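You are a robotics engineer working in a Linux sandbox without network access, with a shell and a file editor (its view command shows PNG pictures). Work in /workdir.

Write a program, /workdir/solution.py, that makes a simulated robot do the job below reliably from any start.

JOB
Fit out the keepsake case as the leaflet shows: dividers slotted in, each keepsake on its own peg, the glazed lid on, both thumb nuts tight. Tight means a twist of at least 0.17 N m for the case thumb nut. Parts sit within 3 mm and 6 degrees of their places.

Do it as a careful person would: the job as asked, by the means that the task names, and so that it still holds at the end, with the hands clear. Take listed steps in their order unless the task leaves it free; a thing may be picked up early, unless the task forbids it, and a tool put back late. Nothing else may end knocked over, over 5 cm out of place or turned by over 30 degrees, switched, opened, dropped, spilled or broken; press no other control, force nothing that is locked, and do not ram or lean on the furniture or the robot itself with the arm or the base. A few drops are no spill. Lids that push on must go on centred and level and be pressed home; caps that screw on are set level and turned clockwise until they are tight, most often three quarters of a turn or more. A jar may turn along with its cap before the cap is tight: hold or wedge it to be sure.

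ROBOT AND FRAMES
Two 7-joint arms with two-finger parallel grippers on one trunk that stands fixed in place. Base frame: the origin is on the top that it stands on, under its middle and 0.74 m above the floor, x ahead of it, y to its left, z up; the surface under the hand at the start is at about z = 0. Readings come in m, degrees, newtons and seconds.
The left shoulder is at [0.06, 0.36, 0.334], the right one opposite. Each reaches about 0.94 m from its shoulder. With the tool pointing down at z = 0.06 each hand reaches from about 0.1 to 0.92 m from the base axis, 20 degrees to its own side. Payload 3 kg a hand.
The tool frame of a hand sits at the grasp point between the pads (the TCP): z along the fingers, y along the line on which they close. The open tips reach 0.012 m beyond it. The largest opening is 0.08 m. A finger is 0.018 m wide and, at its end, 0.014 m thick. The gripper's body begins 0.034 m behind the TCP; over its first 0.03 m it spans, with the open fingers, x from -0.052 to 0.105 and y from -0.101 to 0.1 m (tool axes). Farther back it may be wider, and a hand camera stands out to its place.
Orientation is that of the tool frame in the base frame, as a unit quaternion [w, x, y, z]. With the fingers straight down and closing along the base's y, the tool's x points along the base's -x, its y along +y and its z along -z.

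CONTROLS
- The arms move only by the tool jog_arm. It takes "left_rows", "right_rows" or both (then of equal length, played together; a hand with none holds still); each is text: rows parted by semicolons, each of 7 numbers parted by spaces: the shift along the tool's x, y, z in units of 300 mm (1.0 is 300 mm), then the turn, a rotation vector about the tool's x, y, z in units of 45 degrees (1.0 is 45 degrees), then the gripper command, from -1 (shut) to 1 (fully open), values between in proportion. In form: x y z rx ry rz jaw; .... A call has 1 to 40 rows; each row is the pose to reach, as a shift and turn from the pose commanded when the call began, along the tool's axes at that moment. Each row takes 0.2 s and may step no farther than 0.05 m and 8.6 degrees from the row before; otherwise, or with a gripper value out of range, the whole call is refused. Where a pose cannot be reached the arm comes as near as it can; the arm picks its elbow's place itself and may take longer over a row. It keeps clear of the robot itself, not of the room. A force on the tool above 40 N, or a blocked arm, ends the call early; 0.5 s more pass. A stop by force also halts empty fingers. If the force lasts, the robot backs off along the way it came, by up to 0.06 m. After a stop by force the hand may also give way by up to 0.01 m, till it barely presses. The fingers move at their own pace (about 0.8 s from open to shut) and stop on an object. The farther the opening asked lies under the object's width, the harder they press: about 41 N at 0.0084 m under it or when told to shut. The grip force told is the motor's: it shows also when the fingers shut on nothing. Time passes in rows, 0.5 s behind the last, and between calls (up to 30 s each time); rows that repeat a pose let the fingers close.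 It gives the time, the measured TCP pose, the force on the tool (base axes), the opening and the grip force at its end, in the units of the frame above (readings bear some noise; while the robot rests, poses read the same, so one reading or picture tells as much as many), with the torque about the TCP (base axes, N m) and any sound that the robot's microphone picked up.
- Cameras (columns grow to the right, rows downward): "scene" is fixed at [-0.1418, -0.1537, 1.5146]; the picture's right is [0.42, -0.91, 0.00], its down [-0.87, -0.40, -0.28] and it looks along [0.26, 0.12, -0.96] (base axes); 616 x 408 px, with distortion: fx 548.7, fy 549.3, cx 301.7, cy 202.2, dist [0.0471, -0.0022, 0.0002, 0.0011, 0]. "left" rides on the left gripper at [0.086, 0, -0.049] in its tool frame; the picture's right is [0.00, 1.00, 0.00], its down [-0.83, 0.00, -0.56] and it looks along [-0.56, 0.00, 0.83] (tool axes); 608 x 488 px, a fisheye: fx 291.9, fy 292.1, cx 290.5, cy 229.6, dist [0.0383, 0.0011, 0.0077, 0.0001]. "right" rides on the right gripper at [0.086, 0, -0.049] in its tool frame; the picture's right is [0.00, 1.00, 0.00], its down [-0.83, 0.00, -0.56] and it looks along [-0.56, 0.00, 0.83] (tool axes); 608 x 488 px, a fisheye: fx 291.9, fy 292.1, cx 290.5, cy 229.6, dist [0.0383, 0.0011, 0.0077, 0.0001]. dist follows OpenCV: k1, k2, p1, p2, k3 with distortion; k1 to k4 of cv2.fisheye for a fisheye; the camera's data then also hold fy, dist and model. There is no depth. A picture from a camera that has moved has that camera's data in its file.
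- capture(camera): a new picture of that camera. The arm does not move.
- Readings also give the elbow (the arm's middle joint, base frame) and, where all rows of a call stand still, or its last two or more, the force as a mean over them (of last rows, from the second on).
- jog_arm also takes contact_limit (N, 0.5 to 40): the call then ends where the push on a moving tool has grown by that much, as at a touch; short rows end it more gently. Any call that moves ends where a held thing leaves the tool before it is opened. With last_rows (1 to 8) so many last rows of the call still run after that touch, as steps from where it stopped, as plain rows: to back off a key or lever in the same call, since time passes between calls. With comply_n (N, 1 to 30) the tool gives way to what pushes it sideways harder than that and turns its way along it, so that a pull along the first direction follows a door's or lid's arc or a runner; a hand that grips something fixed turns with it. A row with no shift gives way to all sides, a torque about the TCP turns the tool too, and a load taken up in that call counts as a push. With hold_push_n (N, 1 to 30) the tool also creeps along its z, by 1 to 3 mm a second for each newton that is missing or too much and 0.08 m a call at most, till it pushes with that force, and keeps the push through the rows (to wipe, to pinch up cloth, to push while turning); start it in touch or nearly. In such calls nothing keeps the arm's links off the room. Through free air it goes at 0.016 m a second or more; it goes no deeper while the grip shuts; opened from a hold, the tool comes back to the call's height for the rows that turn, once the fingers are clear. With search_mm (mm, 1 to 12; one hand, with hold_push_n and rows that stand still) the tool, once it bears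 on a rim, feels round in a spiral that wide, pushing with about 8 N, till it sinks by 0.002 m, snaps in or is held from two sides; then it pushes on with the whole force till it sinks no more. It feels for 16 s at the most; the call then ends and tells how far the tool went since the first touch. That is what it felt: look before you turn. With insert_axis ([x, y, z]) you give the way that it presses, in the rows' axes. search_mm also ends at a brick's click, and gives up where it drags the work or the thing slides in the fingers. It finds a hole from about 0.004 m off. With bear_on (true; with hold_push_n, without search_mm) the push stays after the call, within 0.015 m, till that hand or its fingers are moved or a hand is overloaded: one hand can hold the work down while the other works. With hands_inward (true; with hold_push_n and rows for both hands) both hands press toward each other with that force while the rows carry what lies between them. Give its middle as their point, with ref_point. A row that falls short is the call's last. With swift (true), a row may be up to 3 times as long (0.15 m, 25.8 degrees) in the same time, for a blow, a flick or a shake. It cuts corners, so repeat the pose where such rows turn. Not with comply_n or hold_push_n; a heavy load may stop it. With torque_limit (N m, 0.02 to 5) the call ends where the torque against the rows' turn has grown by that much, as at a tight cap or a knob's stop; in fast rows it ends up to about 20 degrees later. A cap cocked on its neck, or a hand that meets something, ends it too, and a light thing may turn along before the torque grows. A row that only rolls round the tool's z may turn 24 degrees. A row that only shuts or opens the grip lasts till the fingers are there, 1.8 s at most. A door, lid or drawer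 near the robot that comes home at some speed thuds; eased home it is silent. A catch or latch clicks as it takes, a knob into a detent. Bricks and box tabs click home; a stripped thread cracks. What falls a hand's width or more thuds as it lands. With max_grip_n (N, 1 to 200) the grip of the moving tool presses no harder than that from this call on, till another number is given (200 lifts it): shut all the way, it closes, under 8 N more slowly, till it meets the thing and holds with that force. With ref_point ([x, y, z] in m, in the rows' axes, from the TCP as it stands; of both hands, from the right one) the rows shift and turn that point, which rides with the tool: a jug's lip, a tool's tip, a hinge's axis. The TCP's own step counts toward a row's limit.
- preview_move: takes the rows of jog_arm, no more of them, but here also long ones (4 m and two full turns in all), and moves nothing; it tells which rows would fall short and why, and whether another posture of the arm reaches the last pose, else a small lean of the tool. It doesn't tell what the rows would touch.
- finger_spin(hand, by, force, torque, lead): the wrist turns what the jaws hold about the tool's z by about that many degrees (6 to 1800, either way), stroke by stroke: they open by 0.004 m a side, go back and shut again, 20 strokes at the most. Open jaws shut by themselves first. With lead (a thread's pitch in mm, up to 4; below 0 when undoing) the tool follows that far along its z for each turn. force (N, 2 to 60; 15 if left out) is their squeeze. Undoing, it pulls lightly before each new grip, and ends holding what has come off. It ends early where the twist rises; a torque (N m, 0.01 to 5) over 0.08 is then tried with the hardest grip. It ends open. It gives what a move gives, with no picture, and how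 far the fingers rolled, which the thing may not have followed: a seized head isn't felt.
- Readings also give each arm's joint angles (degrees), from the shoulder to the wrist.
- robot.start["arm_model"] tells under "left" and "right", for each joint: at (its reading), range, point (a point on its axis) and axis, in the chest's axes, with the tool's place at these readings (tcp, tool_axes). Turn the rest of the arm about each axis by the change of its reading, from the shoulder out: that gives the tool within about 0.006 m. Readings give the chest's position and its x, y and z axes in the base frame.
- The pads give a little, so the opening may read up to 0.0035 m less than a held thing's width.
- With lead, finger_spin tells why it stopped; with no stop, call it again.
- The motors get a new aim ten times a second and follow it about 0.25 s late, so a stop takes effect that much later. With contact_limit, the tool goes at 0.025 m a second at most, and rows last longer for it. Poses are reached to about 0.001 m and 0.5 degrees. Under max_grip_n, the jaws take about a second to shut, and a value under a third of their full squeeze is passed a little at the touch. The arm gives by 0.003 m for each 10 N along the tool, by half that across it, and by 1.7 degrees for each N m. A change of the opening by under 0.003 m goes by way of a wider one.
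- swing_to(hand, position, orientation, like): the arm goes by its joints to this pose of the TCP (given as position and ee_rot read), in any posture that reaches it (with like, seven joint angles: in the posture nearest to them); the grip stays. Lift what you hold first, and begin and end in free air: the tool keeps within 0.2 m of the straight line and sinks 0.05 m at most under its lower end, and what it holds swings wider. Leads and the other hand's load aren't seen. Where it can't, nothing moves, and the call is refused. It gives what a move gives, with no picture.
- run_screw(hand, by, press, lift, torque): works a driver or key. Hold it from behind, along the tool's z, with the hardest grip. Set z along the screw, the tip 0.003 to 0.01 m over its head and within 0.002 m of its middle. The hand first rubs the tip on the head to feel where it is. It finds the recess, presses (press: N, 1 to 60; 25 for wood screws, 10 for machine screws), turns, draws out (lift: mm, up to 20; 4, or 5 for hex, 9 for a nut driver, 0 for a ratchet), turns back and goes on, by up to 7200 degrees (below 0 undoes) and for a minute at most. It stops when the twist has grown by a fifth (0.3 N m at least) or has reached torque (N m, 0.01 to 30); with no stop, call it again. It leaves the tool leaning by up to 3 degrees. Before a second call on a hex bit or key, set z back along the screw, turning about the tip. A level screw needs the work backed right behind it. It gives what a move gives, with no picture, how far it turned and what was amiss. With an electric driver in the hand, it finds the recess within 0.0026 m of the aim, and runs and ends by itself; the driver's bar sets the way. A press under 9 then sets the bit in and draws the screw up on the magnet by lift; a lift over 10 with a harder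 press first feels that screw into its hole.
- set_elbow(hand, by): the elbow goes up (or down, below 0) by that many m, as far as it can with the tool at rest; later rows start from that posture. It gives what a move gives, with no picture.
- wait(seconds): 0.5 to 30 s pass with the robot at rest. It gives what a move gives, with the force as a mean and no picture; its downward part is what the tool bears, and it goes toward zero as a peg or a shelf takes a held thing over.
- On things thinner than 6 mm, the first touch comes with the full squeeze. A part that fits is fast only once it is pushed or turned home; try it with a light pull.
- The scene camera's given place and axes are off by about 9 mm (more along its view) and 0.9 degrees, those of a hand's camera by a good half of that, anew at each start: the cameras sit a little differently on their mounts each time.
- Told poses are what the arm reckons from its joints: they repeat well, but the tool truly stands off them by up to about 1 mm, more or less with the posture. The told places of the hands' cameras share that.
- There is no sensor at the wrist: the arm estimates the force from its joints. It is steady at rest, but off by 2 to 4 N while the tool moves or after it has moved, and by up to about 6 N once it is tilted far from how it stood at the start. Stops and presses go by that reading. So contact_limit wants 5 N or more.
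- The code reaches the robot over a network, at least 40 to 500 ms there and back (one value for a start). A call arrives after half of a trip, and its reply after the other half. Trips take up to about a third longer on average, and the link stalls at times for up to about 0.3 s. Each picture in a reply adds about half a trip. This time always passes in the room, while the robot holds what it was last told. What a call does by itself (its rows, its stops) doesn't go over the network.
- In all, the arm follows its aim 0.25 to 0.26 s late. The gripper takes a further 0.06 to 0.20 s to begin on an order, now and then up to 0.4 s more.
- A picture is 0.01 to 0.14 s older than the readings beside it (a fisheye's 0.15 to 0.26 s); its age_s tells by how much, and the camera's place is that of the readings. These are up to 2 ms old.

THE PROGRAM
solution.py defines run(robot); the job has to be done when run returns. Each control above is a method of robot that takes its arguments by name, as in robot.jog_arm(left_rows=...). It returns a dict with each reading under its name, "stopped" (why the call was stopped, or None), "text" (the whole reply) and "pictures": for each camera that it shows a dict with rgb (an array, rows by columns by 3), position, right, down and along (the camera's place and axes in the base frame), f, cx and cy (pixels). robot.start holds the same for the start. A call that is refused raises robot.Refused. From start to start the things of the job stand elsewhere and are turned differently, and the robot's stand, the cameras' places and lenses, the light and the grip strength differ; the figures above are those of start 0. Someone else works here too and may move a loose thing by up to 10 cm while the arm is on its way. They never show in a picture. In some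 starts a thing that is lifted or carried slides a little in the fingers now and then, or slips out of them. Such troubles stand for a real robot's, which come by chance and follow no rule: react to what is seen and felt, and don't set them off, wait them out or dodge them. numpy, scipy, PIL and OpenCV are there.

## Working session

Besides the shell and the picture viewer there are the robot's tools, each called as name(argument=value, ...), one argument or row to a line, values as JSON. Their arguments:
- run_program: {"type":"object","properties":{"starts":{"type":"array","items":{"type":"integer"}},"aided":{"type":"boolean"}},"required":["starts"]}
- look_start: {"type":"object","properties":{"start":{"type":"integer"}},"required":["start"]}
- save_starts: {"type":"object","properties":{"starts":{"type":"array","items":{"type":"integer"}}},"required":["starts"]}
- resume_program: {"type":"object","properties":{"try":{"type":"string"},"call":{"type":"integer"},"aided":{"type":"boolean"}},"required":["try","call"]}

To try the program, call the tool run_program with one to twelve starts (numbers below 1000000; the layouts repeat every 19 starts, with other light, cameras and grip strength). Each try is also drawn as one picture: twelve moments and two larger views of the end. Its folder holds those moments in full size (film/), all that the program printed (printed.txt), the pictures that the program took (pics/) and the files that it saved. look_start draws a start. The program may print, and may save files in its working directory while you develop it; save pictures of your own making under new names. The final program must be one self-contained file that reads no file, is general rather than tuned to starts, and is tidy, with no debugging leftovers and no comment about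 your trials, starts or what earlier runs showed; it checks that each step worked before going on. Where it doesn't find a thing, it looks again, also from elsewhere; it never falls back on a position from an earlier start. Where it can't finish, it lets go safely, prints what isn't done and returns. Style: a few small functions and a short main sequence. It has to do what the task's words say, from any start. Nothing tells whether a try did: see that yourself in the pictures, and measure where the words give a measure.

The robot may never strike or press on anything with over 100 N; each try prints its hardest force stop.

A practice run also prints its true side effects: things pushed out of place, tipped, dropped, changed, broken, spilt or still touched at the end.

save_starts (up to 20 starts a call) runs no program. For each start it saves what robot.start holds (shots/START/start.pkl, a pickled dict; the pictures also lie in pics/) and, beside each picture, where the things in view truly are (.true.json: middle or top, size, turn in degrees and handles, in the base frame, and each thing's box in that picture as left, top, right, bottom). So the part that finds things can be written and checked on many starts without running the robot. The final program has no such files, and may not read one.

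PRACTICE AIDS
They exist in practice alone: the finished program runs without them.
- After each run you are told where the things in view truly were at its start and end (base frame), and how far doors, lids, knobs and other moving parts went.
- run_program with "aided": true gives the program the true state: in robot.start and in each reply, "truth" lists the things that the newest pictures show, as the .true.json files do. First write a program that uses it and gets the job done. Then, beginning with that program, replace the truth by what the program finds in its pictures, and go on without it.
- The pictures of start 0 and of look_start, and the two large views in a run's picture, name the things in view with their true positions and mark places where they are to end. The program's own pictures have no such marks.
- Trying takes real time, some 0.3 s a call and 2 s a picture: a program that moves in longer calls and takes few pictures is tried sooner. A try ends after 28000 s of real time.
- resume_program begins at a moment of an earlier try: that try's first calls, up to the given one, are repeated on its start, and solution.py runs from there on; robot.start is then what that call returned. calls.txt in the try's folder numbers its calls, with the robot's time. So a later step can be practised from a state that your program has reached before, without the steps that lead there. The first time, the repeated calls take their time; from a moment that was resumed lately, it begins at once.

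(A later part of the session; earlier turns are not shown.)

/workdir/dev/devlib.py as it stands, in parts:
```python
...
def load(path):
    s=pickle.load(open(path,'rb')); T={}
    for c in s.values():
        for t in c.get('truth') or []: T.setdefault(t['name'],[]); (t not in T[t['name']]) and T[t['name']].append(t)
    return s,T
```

```bash
cd /workdir; ls -la . dev runs; cat dev/p1_geom.py
```

```text
.:
total 32
drwxr-xr-x  7 agent agent 4096 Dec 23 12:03 .
drwxr-xr-x 22 root  root  4096 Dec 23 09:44 ..
drwxr-xr-x  2 agent agent 4096 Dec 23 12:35 dev
drwxr-xr-x  2 agent agent 4096 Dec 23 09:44 pics
drwxr-xr-x  9 agent agent 4096 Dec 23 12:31 runs
drwxr-xr-x 21 agent agent 4096 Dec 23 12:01 shots
-rw-r--r--  1 agent agent 3425 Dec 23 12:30 solution.py
drwxr-xr-x  3 agent agent 4096 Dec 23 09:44 start0

dev:
total 92
drwxr-xr-x 2 agent agent 4096 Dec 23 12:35 .
drwxr-xr-x 7 agent agent 4096 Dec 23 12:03 ..
-rw-r--r-- 1 agent agent 2573 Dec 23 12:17 base.py
-rw-r--r-- 1 agent agent  320 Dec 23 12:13 cal0.npy
-rw-r--r-- 1 agent agent 1796 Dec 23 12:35 devlib.py
-rw-r--r-- 1 agent agent 1261 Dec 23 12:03 e1.py
-rw-r--r-- 1 agent agent 1989 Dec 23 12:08 e2.py
-rw-r--r-- 1 agent agent 1686 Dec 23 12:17 e3.py
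-rw-r--r-- 1 agent agent  852 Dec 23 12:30 e4.py
-rw-r--r-- 1 agent agent 2535 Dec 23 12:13 m1.py
-rw-r--r-- 1 agent agent 1412 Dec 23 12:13 m2.py
-rw-r--r-- 1 agent agent  799 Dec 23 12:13 m3.py
-rw-r--r-- 1 agent agent 1207 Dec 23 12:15 m4.py
-rw-r--r-- 1 agent agent  924 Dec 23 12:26 m5.py
-rw-r--r-- 1 agent agent 1418 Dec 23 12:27 m6.py
-rw-r--r-- 1 agent agent 6759 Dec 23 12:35 p1_geom.py
-rw-r--r-- 1 agent agent 7391 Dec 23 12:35 p2_view.py
-rw-r--r-- 1 agent agent  216 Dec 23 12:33 show.py
-rw-r--r-- 1 agent agent  827 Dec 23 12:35 t1.py
-rw-r--r-- 1 agent agent 4007 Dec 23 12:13 vis.py

runs:
total 36
drwxr-xr-x 9 agent agent 4096 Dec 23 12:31 .
drwxr-xr-x 7 agent agent 4096 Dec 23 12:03 ..
drwxr-xr-x 4 agent agent 4096 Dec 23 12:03 002_start0
drwxr-xr-x 4 agent agent 4096 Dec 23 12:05 003_start0
drwxr-xr-x 4 agent agent 4096 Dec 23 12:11 004_start0
drwxr-xr-x 3 agent agent 4096 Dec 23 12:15 005_start16
drwxr-xr-x 4 agent agent 4096 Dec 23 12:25 006_start0
drwxr-xr-x 4 agent agent 4096 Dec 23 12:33 007_start1
drwxr-xr-x 4 agent agent 4096 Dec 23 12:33 007_start4
"""Fit out the keepsake case: dividers, keepsakes, lid and thumb nuts, in the leaflet's order.

Lengths are in metres and angles in degrees. A frame is a 4 x 4 matrix; a part's frame sits in the
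middle of its underside, with z up. A stance is a tool pose as x, y, z, yaw, pitch, roll, where
all angles zero means fingers down and the camera on the robot's side.
"""
import itertools
from collections import namedtuple

import cv2
import numpy as np
from scipy.ndimage import gaussian_filter1d
from scipy.spatial.transform import Rotation

MM = 0.001
UP = np.array([0.0, 0.0, 1.0])


class Trouble(Exception):
    """A step did not work out."""


# ---------------------------------------------------------------- frames

def frame(x=0.0, y=0.0, z=0.0, yaw=0.0, pitch=0.0, roll=0.0):
    result = np.eye(4)
    result[:3, :3] = Rotation.from_euler("ZYX", [yaw, pitch, roll], degrees=True).as_matrix()
    result[:3, 3] = x, y, z
    return result


def inverse(of):
    return np.linalg.inv(of)


def apply(of, points):
    return np.asarray(points, float) @ of[:3, :3].T + of[:3, 3]


def unit(vectors):
    return vectors / (np.linalg.norm(vectors, axis=-1, keepdims=True) + 1e-12)


def heading(of, axis=0):
    return np.degrees(np.arctan2(of[1, axis], of[0, axis]))


def lean(of):
    return np.degrees(np.arccos(np.clip(of[2, 2], -1, 1)))


def wrap(angle, period=360):
    return (angle + period / 2) % period - period / 2


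FINGERS_DOWN = frame(pitch=180)


def tool_frame(stance):
    return frame(*stance) @ FINGERS_DOWN


def stance_of(tool, near_yaw=0.0):
    yaw, pitch, roll = Rotation.from_matrix((tool @ FINGERS_DOWN)[:3, :3]).as_euler("ZYX", degrees=True)
    return np.array([*tool[:3, 3], near_yaw + wrap(yaw - near_yaw), pitch, roll])


# ---------------------------------------------------------------- shapes (sizes given in mm)

class Block:
    """A box with boxes cut out of it; each is (middle x, middle y, length, width, bottom, top)."""

    def __init__(self, box, *cuts):
        boxes = np.array([box, *cuts], float) * MM
        self.middles = np.c_[boxes[:, :2], boxes[:, 4:].mean(1)]
        self.halves = np.c_[boxes[:, 2:4], boxes[:, 5] - boxes[:, 4]] / 2
        self.points, self.tangents = self._creases()

    def distance(self, points):
        """Roughly how far points are outside; below zero inside."""
        each = [np.max(np.abs(points - middle) - half, axis=-1) for middle, half in zip(self.middles, self.halves)]
        return np.max([each[0], *(-cut for cut in each[1:])], axis=0)

    def edges(self, eye):
        return self.points, self.tangents

    def _creases(self):
        points, tangents = [], []
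        signs = np.array(list(itertools.product((-1, 1), repeat=2)))
        for (middle, half), axis, sign in itertools.product(zip(self.middles, self.halves), range(3), signs):
            along, *across = np.roll(np.eye(3), -axis, axis=0)
            count = int(np.clip(half[axis] / (2.5 * MM), 5, 40))
            line = middle + (np.linspace(-1, 1, 2 * count + 1)[1::2, None] * along + sign @ across) * half
            solid = (self.distance(line[:, None] + signs @ across * 0.1 * MM) < 0).sum(1)
            points.extend(line[solid % 2 == 1])
            tangents.extend([along] * np.sum(solid % 2))
        return np.array(points), np.array(tangents)


class Turned:
    """A solid of revolution; its profile is a row of (radius, height) from the foot up."""

    def __init__(self, *profile):
        self.radii, self.heights = np.array(profile, float).T * MM
        self.height, self.radius = self.heights[-1], self.radii.max()

    def radius_at(self, height):
        return np.interp(height, self.heights, self.radii)

    def distance(self, points):
        height = points[..., 2]
        aside = np.hypot(points[..., 0], points[..., 1]) - self.radius_at(height)
        return np.max([aside, -height, height - self.height], axis=0)

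    def edges(self, eye):
        """Points on the outline as seen from eye, with the outline's direction."""
        turn = np.radians(np.arange(0, 360, 6))
        spokes = np.c_[np.cos(turn), np.sin(turn), 0 * turn]
        points = [radius * spokes + height * UP for radius, height in zip(self.radii, self.heights)]
        tangents = [np.cross(UP, spokes)] * len(points)
        for low, high in itertools.pairwise(np.c_[self.radii, self.heights]):
            flare, rise = high - low
            grazing = (low[0] + flare * (eye[2] - low[1]) / rise) / (np.hypot(*eye[:2]) + 1e-9)
            for side in (-1, 1) if abs(grazing) < 1 else ():
                angle = np.arctan2(eye[1], eye[0]) + side * np.arccos(grazing)
                plane = np.array([[np.cos(angle), np.sin(angle), 0], UP])
                share = np.linspace(0, 1, int(np.hypot(flare, rise) / MM) + 2)[1:-1, None]
                points.append((low + share * (high - low)) @ plane)
                tangents.append(np.tile(unit((high - low) @ plane), (len(share), 1)))
        points, tangents = np.vstack(points), np.vstack(tangents)
        behind = ~blocked(self, points, 2 * points - eye, 0.04)
        return points[behind], tangents[behind]


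def blocked(shape, points, eye, length=0.1):
    """Whether shape stands in the first stretch of the way from each point to eye."""
    way = length * np.linspace(0.1, 1, 48)[:, None] ** 2
    return shape.distance(points[:, None] + unit(eye - points)[:, None] * way).min(1) < -0.1 * MM


MAT_Z = 0.009
FLOOR, RIM, PEG_TOP, STUD_TOP, STUD_X = 0.007, 0.049, 0.015, 0.073, 0.133
DIVIDER_HEIGHT, LID_HEIGHT, CELL = 0.026, 0.016, 0.062
CASE = Block((0, 0, 288, 148, 0, 49), (0, 0, 244, 120, 7, 50))
LONG_DIVIDER = Block((0, 0, 249, 4, 0, 26), *[(x, 0, 4.8, 5, 12.7, 27) for x in (-62, 0, 62)])
SHORT_DIVIDER = Block((0, 0, 124.8, 4, 0, 26), (0, 0, 4.8, 5, -1, 13.3))
LID = Block((0, 0, 288, 148, 0, 16), (0, 0, 244, 116, -1, 17))
SHAPES = {
    "urchin shell": Turned((9, 0), (13.5, 3), (15, 8), (14, 13), (11, 18), (6, 21.3), (2, 22)),
    "pine cone": Turned((7, 0), (11.5, 5), (12.7, 12), (11.3, 22), (7, 31), (3, 37)),
    "thread reel": Turned((13, 0), (13, 3), (12.3, 3.2), (12.3, 28.8), (13, 29), (13, 31), (12, 32)),
    "table bell": Turned((14, 0), (14, 1), (11, 5), (10, 16), (8, 20), (3, 24), (2.5, 28), (4.3, 31), (2.2, 36)),
    "bottle cork": Turned((11.8, 0), (10.5, 18), (13.5, 21), (13.5, 30), (8, 35)),
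    "chess pawn": Turned((12.8, 0), (12.8, 5), (7.5, 10), (4.5, 21), (9, 23), (5, 25.5), (8, 30), (8, 35), (5, 38)),
    "toy lighthouse": Turned((12, 0), (9, 25), (10.5, 26), (10.5, 28), (6.5, 28.2), (7, 32), (0.7, 38)),
    "painted egg": Turned((7, 0), (11, 4), (12.7, 9), (13, 14), (12, 21), (9.5, 28), (6, 33), (2, 35)),
    "thumb nut": Turned((11.7, 0), (12.3, 0.7), (12.3, 9.3), (11.7, 10)),
}
```

```bash
cd /workdir; cat dev/p2_view.py; cat dev/devlib.py; cat dev/base.py; cat dev/e4.py; cat dev/t1.py
```

```text
# ---------------------------------------------------------------- pictures

CAMERA_MOUNT = frame(0.086, 0, -0.049) @ frame(pitch=-34.2) @ frame(yaw=90)


def finger_thickness(z):
    """A finger's thickness at a place along the tool's z."""
    return np.interp(z, [-0.021, -0.005, -0.004], [0.025, 0.015, 0.014])


class View:
    """A picture of a hand's fisheye camera; error is how the camera really sits on its mount."""

    def __init__(self, picture, gap, error):
        self.image = picture["rgb"].astype(np.float32)
        self.focal = np.array([picture["f"], picture["fy"]])
        self.centre = np.array([picture["cx"], picture["cy"]])
        self.lens = [*picture["dist"][::-1], 1.0]
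        self.told = frame(*picture["position"])
        self.told[:3, :3] = Rotation.from_matrix(np.c_[picture["right"], picture["down"], picture["along"]]).as_matrix()
        self.tool = self.told @ inverse(CAMERA_MOUNT)
        self.camera = self.told @ error
        self.gap = gap

    def project(self, points):
        local = apply(inverse(self.camera), points)
        aside = np.hypot(local[..., 0], local[..., 1]) + 1e-12
        angle = np.arctan2(aside, local[..., 2])
        return local[..., :2] * (angle * np.polyval(self.lens, angle ** 2) / aside)[..., None] * self.focal + self.centre

    def sees(self, points):
        """Whether points are in the picture and not behind the hand itself."""
        pixels = self.project(points)
        seen = np.all((pixels > 4) & (pixels < np.array(self.image.shape[1::-1]) - 5), axis=-1)
        seen &= np.linalg.norm((pixels - self.centre) / self.focal, axis=-1) < 1.08
        eye = apply(inverse(self.tool), self.camera[:3, 3])
        way = apply(inverse(self.tool), points) - eye
        for x in (-0.009, -0.003, 0.003, 0.009):
            share = (x - eye[0]) / np.minimum(way[..., 0], -1e-9)
            out, z = np.abs(eye[1] + share * way[..., 1]) - self.gap / 2, eye[2] + share * way[..., 2]
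            finger = (out > -MM) & (out < finger_thickness(z) + MM) & (z < 0.013)
            seen &= ~((share < 1) & (finger | (z < -0.031)))
        return seen


def sample(image, pixels):
    flat = pixels.reshape(-1, pixels.shape[-2], 2).astype(np.float32)
    return cv2.remap(image, flat, None, cv2.INTER_LINEAR).reshape(pixels.shape[:-1] + image.shape[2:])


# ---------------------------------------------------------------- fitting shapes to edges

Fit = namedtuple("Fit", "pose support count")
SCAN = np.arange(-24, 24.1, 0.25)


def edge_scan(shape, pose, view, in_front=()):
    """The shape's visible edge points, their picture normals, and the edge strength along those."""
    eye = apply(inverse(pose), view.camera[:3, 3])
    points, tangents = shape.edges(eye)
    seen = view.sees(apply(pose, points))
    seen[seen] = ~blocked(shape, points[seen], eye)
    for other, other_pose in in_front:
        into = inverse(other_pose) @ pose
        seen[seen] = ~blocked(other, apply(into, points[seen]), apply(into, eye), 0.15)
    points, tangents = points[seen], tangents[seen]
    if len(points) < 3:
        return np.zeros((0, 3)), np.zeros((0, 2)), np.zeros((0, len(SCAN)))
    pixels = view.project(apply(pose, points))
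    along = unit(view.project(apply(pose, points + 0.1 * MM * tangents)) - pixels)
    normals = along[:, ::-1] * [-1, 1]
    line = pixels[:, None] + SCAN[:, None] * normals[:, None]
    colours = np.mean([sample(view.image, line + shift * along[:, None]) for shift in (-1, 0, 1)], axis=0)
    return points, normals, 4 * np.linalg.norm(gaussian_filter1d(colours, 2.5, axis=1, order=1), axis=2)


def scan_index(offsets):
    return np.clip(np.rint((offsets - SCAN[0]) * 4).astype(int), 2, len(SCAN) - 3)


def best_step(slopes, strength, now, reach):
    """The change of parameters that puts most points on edges, by a search that narrows down."""
    chance, rows, step = np.random.default_rng(0), np.arange(len(slopes)), np.zeros(len(now))
    for spread in np.geomspace(reach / 2, 0.4, 8):
        score = gaussian_filter1d(strength / (strength + 8), 4 * min(spread / 3, 1.2), axis=1)
        scatter = np.linalg.inv(slopes.T @ slopes / (len(rows) * spread ** 2) + np.eye(len(now)))
        tries = np.vstack([step, chance.multivariate_normal(step, scatter, 500)])
        merit = score[rows, scan_index(tries @ slopes.T)].mean(1) - 0.002 * np.sum((now + tries) ** 2, axis=1)
        step = tries[np.argsort(-merit)[:4]].mean(0)
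    return step


def nearest_edges(strength, offsets):
    """The edge next to each offset, to a fraction of a pixel, and whether there is one."""
    rows = np.arange(len(offsets))
    peaks = (strength >= np.roll(strength, 1, 1)) & (strength >= np.roll(strength, -1, 1))
    at = scan_index(SCAN[np.argmax(peaks * strength * np.exp(-0.5 * (SCAN - offsets[:, None]) ** 2), axis=1)])
    before, peak, after = (strength[rows, at + shift] for shift in (-1, 0, 1))
    found = SCAN[at] + 0.125 * np.clip((after - before) / (2 * peak - before - after + 1e-9), -1, 1)
    return found, (peak > 3) & (np.abs(found - offsets) < 2)


def fit_edges(shape, views, pose_in, spread, reaches, in_front=()):
    """Parameters that lay the shape's edges on those in the views; pose_in(view, parameters) places it."""
    spread = np.array(spread, float)
    now, probes = np.zeros(len(spread)), np.eye(len(spread)) * 1e-3
    for reach in reaches:
        slopes, strength = [], []
        for view in views:
            points, normals, scan = edge_scan(shape, pose_in(view, now * spread), view, in_front)
            base, *moved = (view.project(apply(pose_in(view, (now + probe) * spread), points)) for probe in (0, *probes))
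            slopes.append(np.sum((np.array(moved) - base) * normals, axis=2).T / 1e-3)
            strength.append(scan)
        slopes, strength = np.vstack(slopes), np.vstack(strength)
        if len(slopes) < 12:
            return now * spread, 0.0, 0
        step = best_step(slopes, strength, now, reach) if reach > 1 else 0 * now
        for _ in range(6):
            found, there = nearest_edges(strength, slopes @ step)
            weights = there / (1 + ((found - slopes @ step) / 0.5) ** 2)
            step = np.linalg.solve(slopes.T * weights @ slopes + np.eye(len(now)), slopes.T @ (weights * found) - now)
        now += step
    return now * spread, np.mean(there & (np.abs(found - slopes @ step) < 1)), len(slopes)


def fit(shape, guess, views, shift_mm, turn_deg, reaches=(8, 3, 1), in_front=(), about=0.0):
    """Refine a pose that is known to within shift_mm along its axes and turn_deg about them."""
    def pose_in(_, p):
        return guess @ frame(z=about) @ frame(*p[:3], *p[:2:-1]) @ frame(z=-about)

    spread = np.r_[np.broadcast_to(shift_mm, 3) * MM, np.broadcast_to(turn_deg, 3)]
    found, support, count = fit_edges(shape, views, pose_in, spread, reaches, in_front)
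    return Fit(pose_in(None, found), support, count)


def fit_mount(views, case):
    """The camera's error on its mount and the case's pose, from uncorrected views of the case."""
    def pose_in(view, p):
        return view.told @ inverse(view.told @ frame(*p[:6])) @ case @ frame(*p[6:])

    spread = [6 * MM] * 3 + [0.8] * 3 + [6 * MM, 6 * MM, 0.2 * MM, 2]
    found, support, count = fit_edges(CASE, views, pose_in, spread, (20, 10, 4, 1, 1))
    return frame(*found[:6]), Fit(case @ frame(*found[6:]), support, count)
import pickle, glob, sys, time, json, os
D=os.path.dirname(os.path.abspath(__file__))
for f in sorted(glob.glob(D+'/p[0-9]_*.py')): exec(compile(open(f).read(),f,'exec'))
np.set_printoptions(precision=4,suppress=True,linewidth=200)
def grid(ims,n,out='/tmp/a.png'):
    h=max(i.shape[0] for i in ims); w=max(i.shape[1] for i in ims)
    W=np.zeros((h*((len(ims)+n-1)//n),w*n,3),np.uint8)
    for k,i in enumerate(ims): W[k//n*h:k//n*h+i.shape[0],k%n*w:k%n*w+i.shape[1]]=i
    cv2.imwrite(out,W)
def overlay(view,items,size=None,out=300,label='',gain=1.0):
    """items: (shape,pose); crop round the first unless size is None"""
    pts=[view.project(apply(p,edge_scan(s,p,view)[0])) for s,p in items]
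    if size is None: o=np.zeros(2); sc=out/608; w,h=608,488
    else:
        s,p=items[0]; c=apply(p,[0,0,getattr(s,'height',0.02)/2]); w=h=size/np.linalg.norm(c-view.camera[:3,3])*300; o=view.project(c)-w/2; sc=out/w
    im=cv2.warpAffine(view.image[...,::-1],np.array([[sc,0,-o[0]*sc],[0,sc,-o[1]*sc]]),(int(w*sc),int(h*sc)),flags=cv2.INTER_CUBIC)
    im=(255*(np.clip(im,0,255)/255)**(1/gain)).astype(np.uint8)
    for q,col in zip(pts,itertools.cycle([(0,255,0),(0,0,255),(255,255,0)])):
        for p in q: cv2.circle(im,tuple(np.round((p-o)*sc*16).astype(int)),12,col,-1,cv2.LINE_AA,4)
    im=np.ascontiguousarray(im[::-1,::-1]); cv2.putText(im,label,(3,13),0,.45,(0,255,255),1); return im
def P(T): return np.r_[T[:3,3]*1000,Rotation.from_matrix(T[:3,:3]).as_euler('ZYX',degrees=True)].round(2)
def true_pose(t): return frame(*t['centre'][:2],t['foot_top_z'][0],t['yaw'])
def load(path):
    s=pickle.load(open(path,'rb')); T={}
    for c in s.values():
        for t in c.get('truth') or []: T.setdefault(t['name'],[]); (t not in T[t['name']]) and T[t['name']].append(t)
    return s,T
import numpy as np, cv2, time, pickle
from scipy.spatial.transform import Rotation as Rot
np.set_printoptions(precision=4,suppress=True,linewidth=200)
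DOWN = np.diag([-1., 1., -1.])
def axes(pose):
    return Rot.from_euler('ZYX', pose[3:], degrees=True).as_matrix() @ DOWN
def pose(x,y,z,yaw=0,pitch=0,roll=0): return np.array([x,y,z,yaw,pitch,roll],float)

class Hand:
    def __init__(s, robot, name, aim=None):
        s.robot, s.name = robot, name
        s.aim=np.zeros(6) if aim is None else np.array(aim,float)
        s.read(robot.start); s.aim=s.at.copy() if aim is None else s.aim; s.gap=0.08
    def read(s, r):
        s.r = r; q=r[s.name+'_ee_rot']
        e=Rot.from_matrix(Rot.from_quat([*q[1:],q[0]]).as_matrix()@DOWN).as_euler('ZYX',degrees=True)
        e[0]+=360*round((s.aim[3]-e[0])/360)
        s.at=np.r_[r[s.name+'_position'],e]; s.f=np.array(r[s.name+'_contact_force']); s.opening=r[s.name+'_opening']
        return r
    def text(s, poses):
        R=axes(s.aim); t=[]
        for p in poses:
            d = R.T@(p[:3]-s.aim[:3])/0.3
            rv = Rot.from_matrix(R.T@axes(p)).as_rotvec(degrees=True)/45
            t.append(' '.join('%.6f'%v for v in [*d,*rv,s.gap/0.04-1]))
        return '; '.join(t)
    def steps(s, way, step=0.04, turn=8.0):
        out=[]; a=s.aim
        for b in way:
            n=int(max(1,np.ceil(np.linalg.norm((b-a)[:3])/step),np.ceil(np.abs((b-a)[3:]).sum()/turn)))
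            out+=[a+(b-a)*i/n for i in range(1,n+1)]; a=b
        return out
    def go(s, *way, gap=None, step=0.04, turn=8.0, hold=0, **kw):
        if gap is not None: s.gap=gap
        way=[np.array(w,float) for w in way] or [s.aim]
        poses=s.steps(way,step,turn)+[way[-1]]*hold
        while poses:
            r = s.read(s.robot.jog_arm(**{s.name+'_rows': s.text(poses[:40])}, **kw))
            s.aim=poses[:40][-1]; poses=poses[40:]
            e=s.at-s.aim
            if r['stopped'] or np.linalg.norm(e[:3])>.003 or np.abs(e[3:]).max()>1.5:
                print('OFF',s.name,e, r['stopped'], [l for l in r['text'].split('\n') if not l.startswith(('left_','right_','chest','time'))], s.f)
                s.aim=s.at.copy(); return False
        return True
    def by(s,dx=0,dy=0,dz=0,dyaw=0,dp=0,dr=0,**kw): return s.go(s.aim+[dx,dy,dz,dyaw,dp,dr],**kw)
    def snap(s):
        s.read(s.robot.wait(seconds=0.5))
        r = s.robot.capture(camera=s.name); c=r['pictures'][s.name]
        c.update(truth=r.get('truth'),aim=s.aim.copy(),at=s.at.copy(),hand=s.name,opening=s.opening,tcp=(s.at[:3],axes(s.at)))
        return c
def run(robot):
    L=Hand(robot,'left'); R=Hand(robot,'right')
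    shots={}
    c=[t for t in robot.start['truth'] if t['name']=='keepsake case'][0]['centre']
    for a,s in ((R,1),(L,-1)):
        a.by(dz=.36-a.aim[2]); a.go(pose(.42,-s*.45,.36))
    for a,s in ((R,1),(L,-1)):
        n=a.name[0]
        sv=[pose(.52,-.15,.30,0,25),pose(.30,-.08,.30,10,35),pose(.30,.12,.30,10,35)] if a is R else [pose(.48,.45,.30,0,30),pose(.45,.15,.30,0,25),pose(.30,.0,.30,-10,35)]
        for i,p in enumerate(sv):
            a.go(p); shots[n+'s%d'%i]=a.snap()
        x,y=c[:2]
        for i,p in enumerate([pose(x+.04,y,.2,0,15),pose(x+.01,y,.115,0,10),pose(x,y+s*.045,.125,s*90,0),pose(x,y-s*.045,.125,-s*70,0)]):
            a.go(p); shots[n+'c%d'%i]=a.snap()
        a.go(pose(x,y,.25),pose(.42,-s*.45,.36))
    pickle.dump(shots,open('shots.pkl','wb'))
from devlib import *
for run in ['007_start1','007_start4']:
    s,T=load(f'../runs/{run}/shots.pkl'); ims=[]
    for h in 'lr':
        t0=time.time()
        vs=[View(s[h+'c%d'%i],.08,np.eye(4)) for i in range(4)]
        err,f=fit_mount(vs,true_pose(T['keepsake case'][0])@frame(.004,-.003,0,1))
        print(run,h,P(err),P(f.pose),f[1:],time.time()-t0)
        for i in range(4):
            v=View(s[h+'c%d'%i],.08,err); g=fit(CASE,f.pose,[v],(3,3,1),(.3,.3,1)); print('   ',P(inverse(f.pose)@g.pose),g[1:])
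        vs=[View(s[h+'s%d'%i],.08,err) for i in range(3)]
        for n,sh in [('long divider',LONG_DIVIDER),('short divider',SHORT_DIVIDER),('glazed case lid',LID)]:
            for t in T[n]:
                g=fit(sh,true_pose(t)@frame(.002,.002,0,1),vs,(3,3,.5),(1,.3,2)); print(n,t['centre'],P(g.pose),g[1:])
```

View /workdir/start0/pics/000_scene.png

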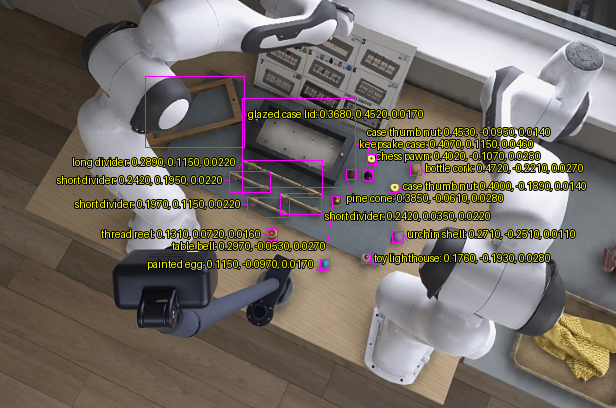

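```bash
cd /workdir; cat dev/show.py; python dev/show.py runs/007_start1/shots.pkl rs0 rs1 rs2 ls0 ls1 ls2; python - <<'E'
import pickle
s=pickle.load(open('/workdir/shots/1/start.pkl','rb'))
for k,v in s.items():
    if k not in('pictures','text','arm_model'): print(k,v)
print(s['arm_model'])
E
cat shots/1/pics/000_scene.true.json | head -c 5000
```

```text
import sys
from vis import *
s=pickle.load(open(sys.argv[1],'rb'))
names=sys.argv[2].split(',') if len(sys.argv)>2 else list(s)
grid([np.ascontiguousarray(s[n]['rgb'][::-1,::-1,::-1]) for n in names],3,'/tmp/a.png')
stopped None
time_s 0.0
left_position [0.6206, 0.2975, 0.3198]
left_ee_rot [0.0, 0.0, 1.0, 0.0]
left_contact_force [0.0, 0.0, 0.0]
left_wrist_torque [0.0, 0.0, 0.0]
left_opening 0.08
left_grip_force 0.0
left_joint angles [4.1, 3.4, 2.3, 116.2, -0.2, 60.4, 6.5]
left_elbow [0.161, 0.3489, 0.6451]
right_position [0.5067, -0.2147, 0.3542]
right_ee_rot [0.0, 0.0, 1.0, 0.0]
right_contact_force [0.0, 0.0, 0.0]
right_wrist_torque [0.0, 0.0, 0.0]
right_opening 0.08
right_grip_force 0.0
right_joint angles [11.0, -14.5, 6.6, 131.1, 1.8, 63.2, 16.5]
right_elbow [0.059, -0.351, 0.6601]
chest position [0.0001, -0.0002, 0.3339]
chest axes [[1.0, 0.0, 0.0], [0.0, 1.0, 0.0], [0.0, 0.0, 1.0]]
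{'left': {'at': [4.09, 3.44, 2.31, 116.15, -0.16, 60.41, 6.45], 'range': [[-164.0, 164.0], [-99.0, 99.0], [-164.0, 164.0], [6.0, 174.0], [-164.0, 164.0], [-33.0, 179.0], [-209.0, 119.0]], 'point': [[0.06, 0.36, 0.0], [0.06, 0.36, 0.0], [0.0789, 0.3586, 0.3155], [0.1607, 0.3495, 0.3105], [0.533, 0.3074, 0.1927], [0.533, 0.3074, 0.1927], [0.6205, 0.2974, 0.0857]], 'axis': [[0.0, 0.0, -1.0], [0.0714, 0.9974, 0.0], [-0.0598, 0.0043, -0.9982], [0.1115, 0.9938, -0.0024], [-0.864, 0.0982, 0.4937], [0.1129, 0.9936, 0.0], [-0.0001, 0.0, 1.0]], 'slides': [False, False, False, False, False, False, False], 'tcp': [0.6205, 0.2974, -0.0143], 'tool_axes': [[-1.0, 0.0005, -0.0001], [0.0005, 1.0, 0.0], [0.0001, 0.0, -1.0]]}, 'right': {'at': [10.98, -14.48, 6.6, 131.15, 1.84, 63.24, 16.54], 'range': [[-164.0, 164.0], [-99.0, 99.0], [-164.0, 164.0], [6.0, 174.0], [-164.0, 164.0], [-33.0, 179.0], [-209.0, 119.0]], 'point': [[0.06, -0.36, 0.0], [0.06, -0.36, 0.0], [-0.0176, -0.375, 0.306], [0.0585, -0.3506, 0.3265], [0.4221, -0.2399, 0.2273], [0.4221, -0.2399, 0.2273], [0.5065, -0.2148, 0.1203]], 'axis': [[0.0, 0.0, 1.0], [-0.1904, 0.9817, 0.0], [-0.2454, -0.0476, 0.9682], [-0.2985, 0.954, -0.0287], [0.856, 0.2542, -0.4501], [-0.2847, 0.9586, -0.0001], [0.0002, 0.0, -1.0]], 'slides': [False, False, False, False, False, False, False], 'tcp': [0.5065, -0.2148, 0.0203], 'tool_axes': [[-1.0, -0.0001, -0.0002], [-0.0001, 1.0, 0.0], [0.0002, 0.0, -1.0]]}}
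{"time_s": 0.0, "things": [{"name": "keepsake case", "centre": [0.407, 0.215, 0.046], "size": [0.288, 0.148, 0.073], "yaw": -90.0, "tilt": 0, "foot_top_z": [0.009, 0.082], "box": [234, 156, 369, 270]}, {"name": "long divider", "centre": [0.289, 0.215, 0.022], "size": [0.249, 0.004, 0.026], "yaw": -90.0, "tilt": 0, "foot_top_z": [0.009, 0.035], "box": [226, 208, 303, 278]}, {"name": "short divider", "centre": [0.242, 0.295, 0.022], "size": [0.125, 0.004, 0.026], "yaw": -90.0, "tilt": 0, "foot_top_z": [0.009, 0.035], "box": [205, 215, 243, 253]}, {"name": "short divider", "centre": [0.242, 0.135, 0.022], "size": [0.125, 0.004, 0.026], "yaw": -90.0, "tilt": 0, "foot_top_z": [0.009, 0.035], "box": [251, 255, 294, 297]}, {"name": "short divider", "centre": [0.197, 0.215, 0.022], "size": [0.125, 0.004, 0.026], "yaw": -90.0, "tilt": 0, "foot_top_z": [0.009, 0.035], "box": [212, 246, 252, 288]}, {"name": "urchin shell", "centre": [0.177, 0.061, 0.02], "size": [0.03, 0.03, 0.022], "yaw": -147.0, "tilt": 0, "foot_top_z": [0.009, 0.031], "box": [266, 311, 282, 327]}, {"name": "pine cone", "centre": [0.256, -0.163, 0.011], "size": [0.026, 0.026, 0.037], "yaw": -4.0, "tilt": 103, "foot_top_z": [-0.008, 0.03], "box": [379, 360, 396, 380]}, {"name": "thread reel", "centre": [0.336, -0.019, 0.025], "size": [0.026, 0.026, 0.032], "yaw": -112.0, "tilt": 0, "foot_top_z": [0.009, 0.041], "box": [350, 282, 364, 301]}, {"name": "table bell", "centre": [0.601, -0.055, 0.018], "size": [0.028, 0.028, 0.036], "yaw": 38.0, "tilt": 0, "foot_top_z": [0.0, 0.036], "box": [436, 223, 449, 239]}, {"name": "bottle cork", "centre": [0.394, -0.127, 0.027], "size": [0.027, 0.027, 0.035], "yaw": -153.0, "tilt": 0, "foot_top_z": [0.009, 0.044]}, {"name": "chess pawn", "centre": [0.058, 0.069, 0.019], "size":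 [0.026, 0.026, 0.038], "yaw": 176.0, "tilt": 0, "foot_top_z": [0.0, 0.038], "box": [218, 352, 231, 367]}, {"name": "toy lighthouse", "centre": [0.462, -0.033, 0.028], "size": [0.024, 0.024, 0.038], "yaw": 38.0, "tilt": 0, "foot_top_z": [0.009, 0.047], "box": [393, 251, 405, 267]}, {"name": "painted egg", "centre": [0.503, -0.128, 0.026], "size": [0.026, 0.026, 0.035], "yaw": 119.0, "tilt": 0, "foot_top_z": [0.009, 0.044]}, {"name": "glazed case lid", "centre": [0.347, 0.475, 0.017], "size": [0.288, 0.148, 0.016], "yaw": 0.0, "tilt": 0, "foot_top_z": [0.009, 0.025], "box": [146, 130, 272, 222]}, {"name": "case thumb nut", "centre": [0.383, -0.037, 0.014], "size": [0.025, 0.025, 0.01], "yaw": 80.0, "tilt": 0, "foot_top_z": [0.009, 0.019], "box": [371, 279, 384, 291]}, {"name": "case thumb nut", "centre": [0.252, -0.08, 0.014], "size": [0.025, 0.025, 0.01], "yaw": -105.0, "tilt": 0, "foot_top_z": [0.009, 0.019], "box": [346, 334, 360, 349]}]}
```

View /tmp/a.png

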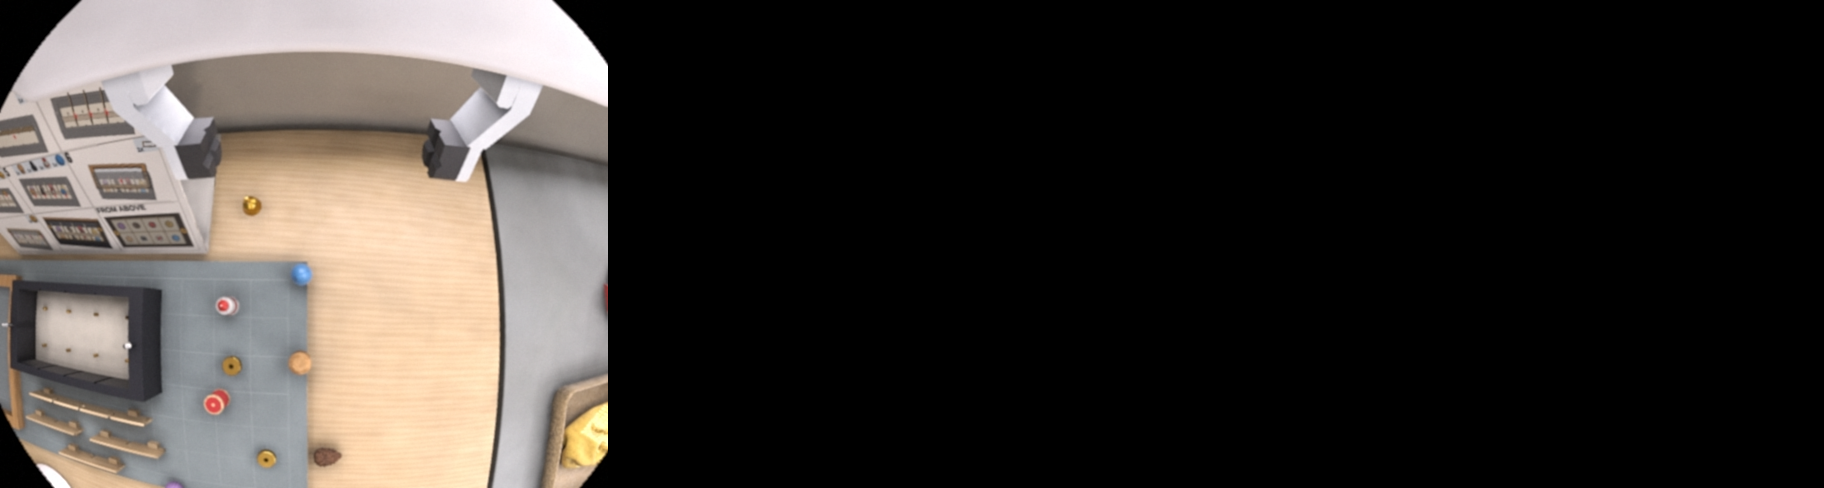

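```bash
cd /workdir; python dev/show.py runs/007_start1/shots.pkl rs0,rs1,rs2,ls0,ls1,ls2,rc0,rc1,rc2
```

```text
(no output)
```

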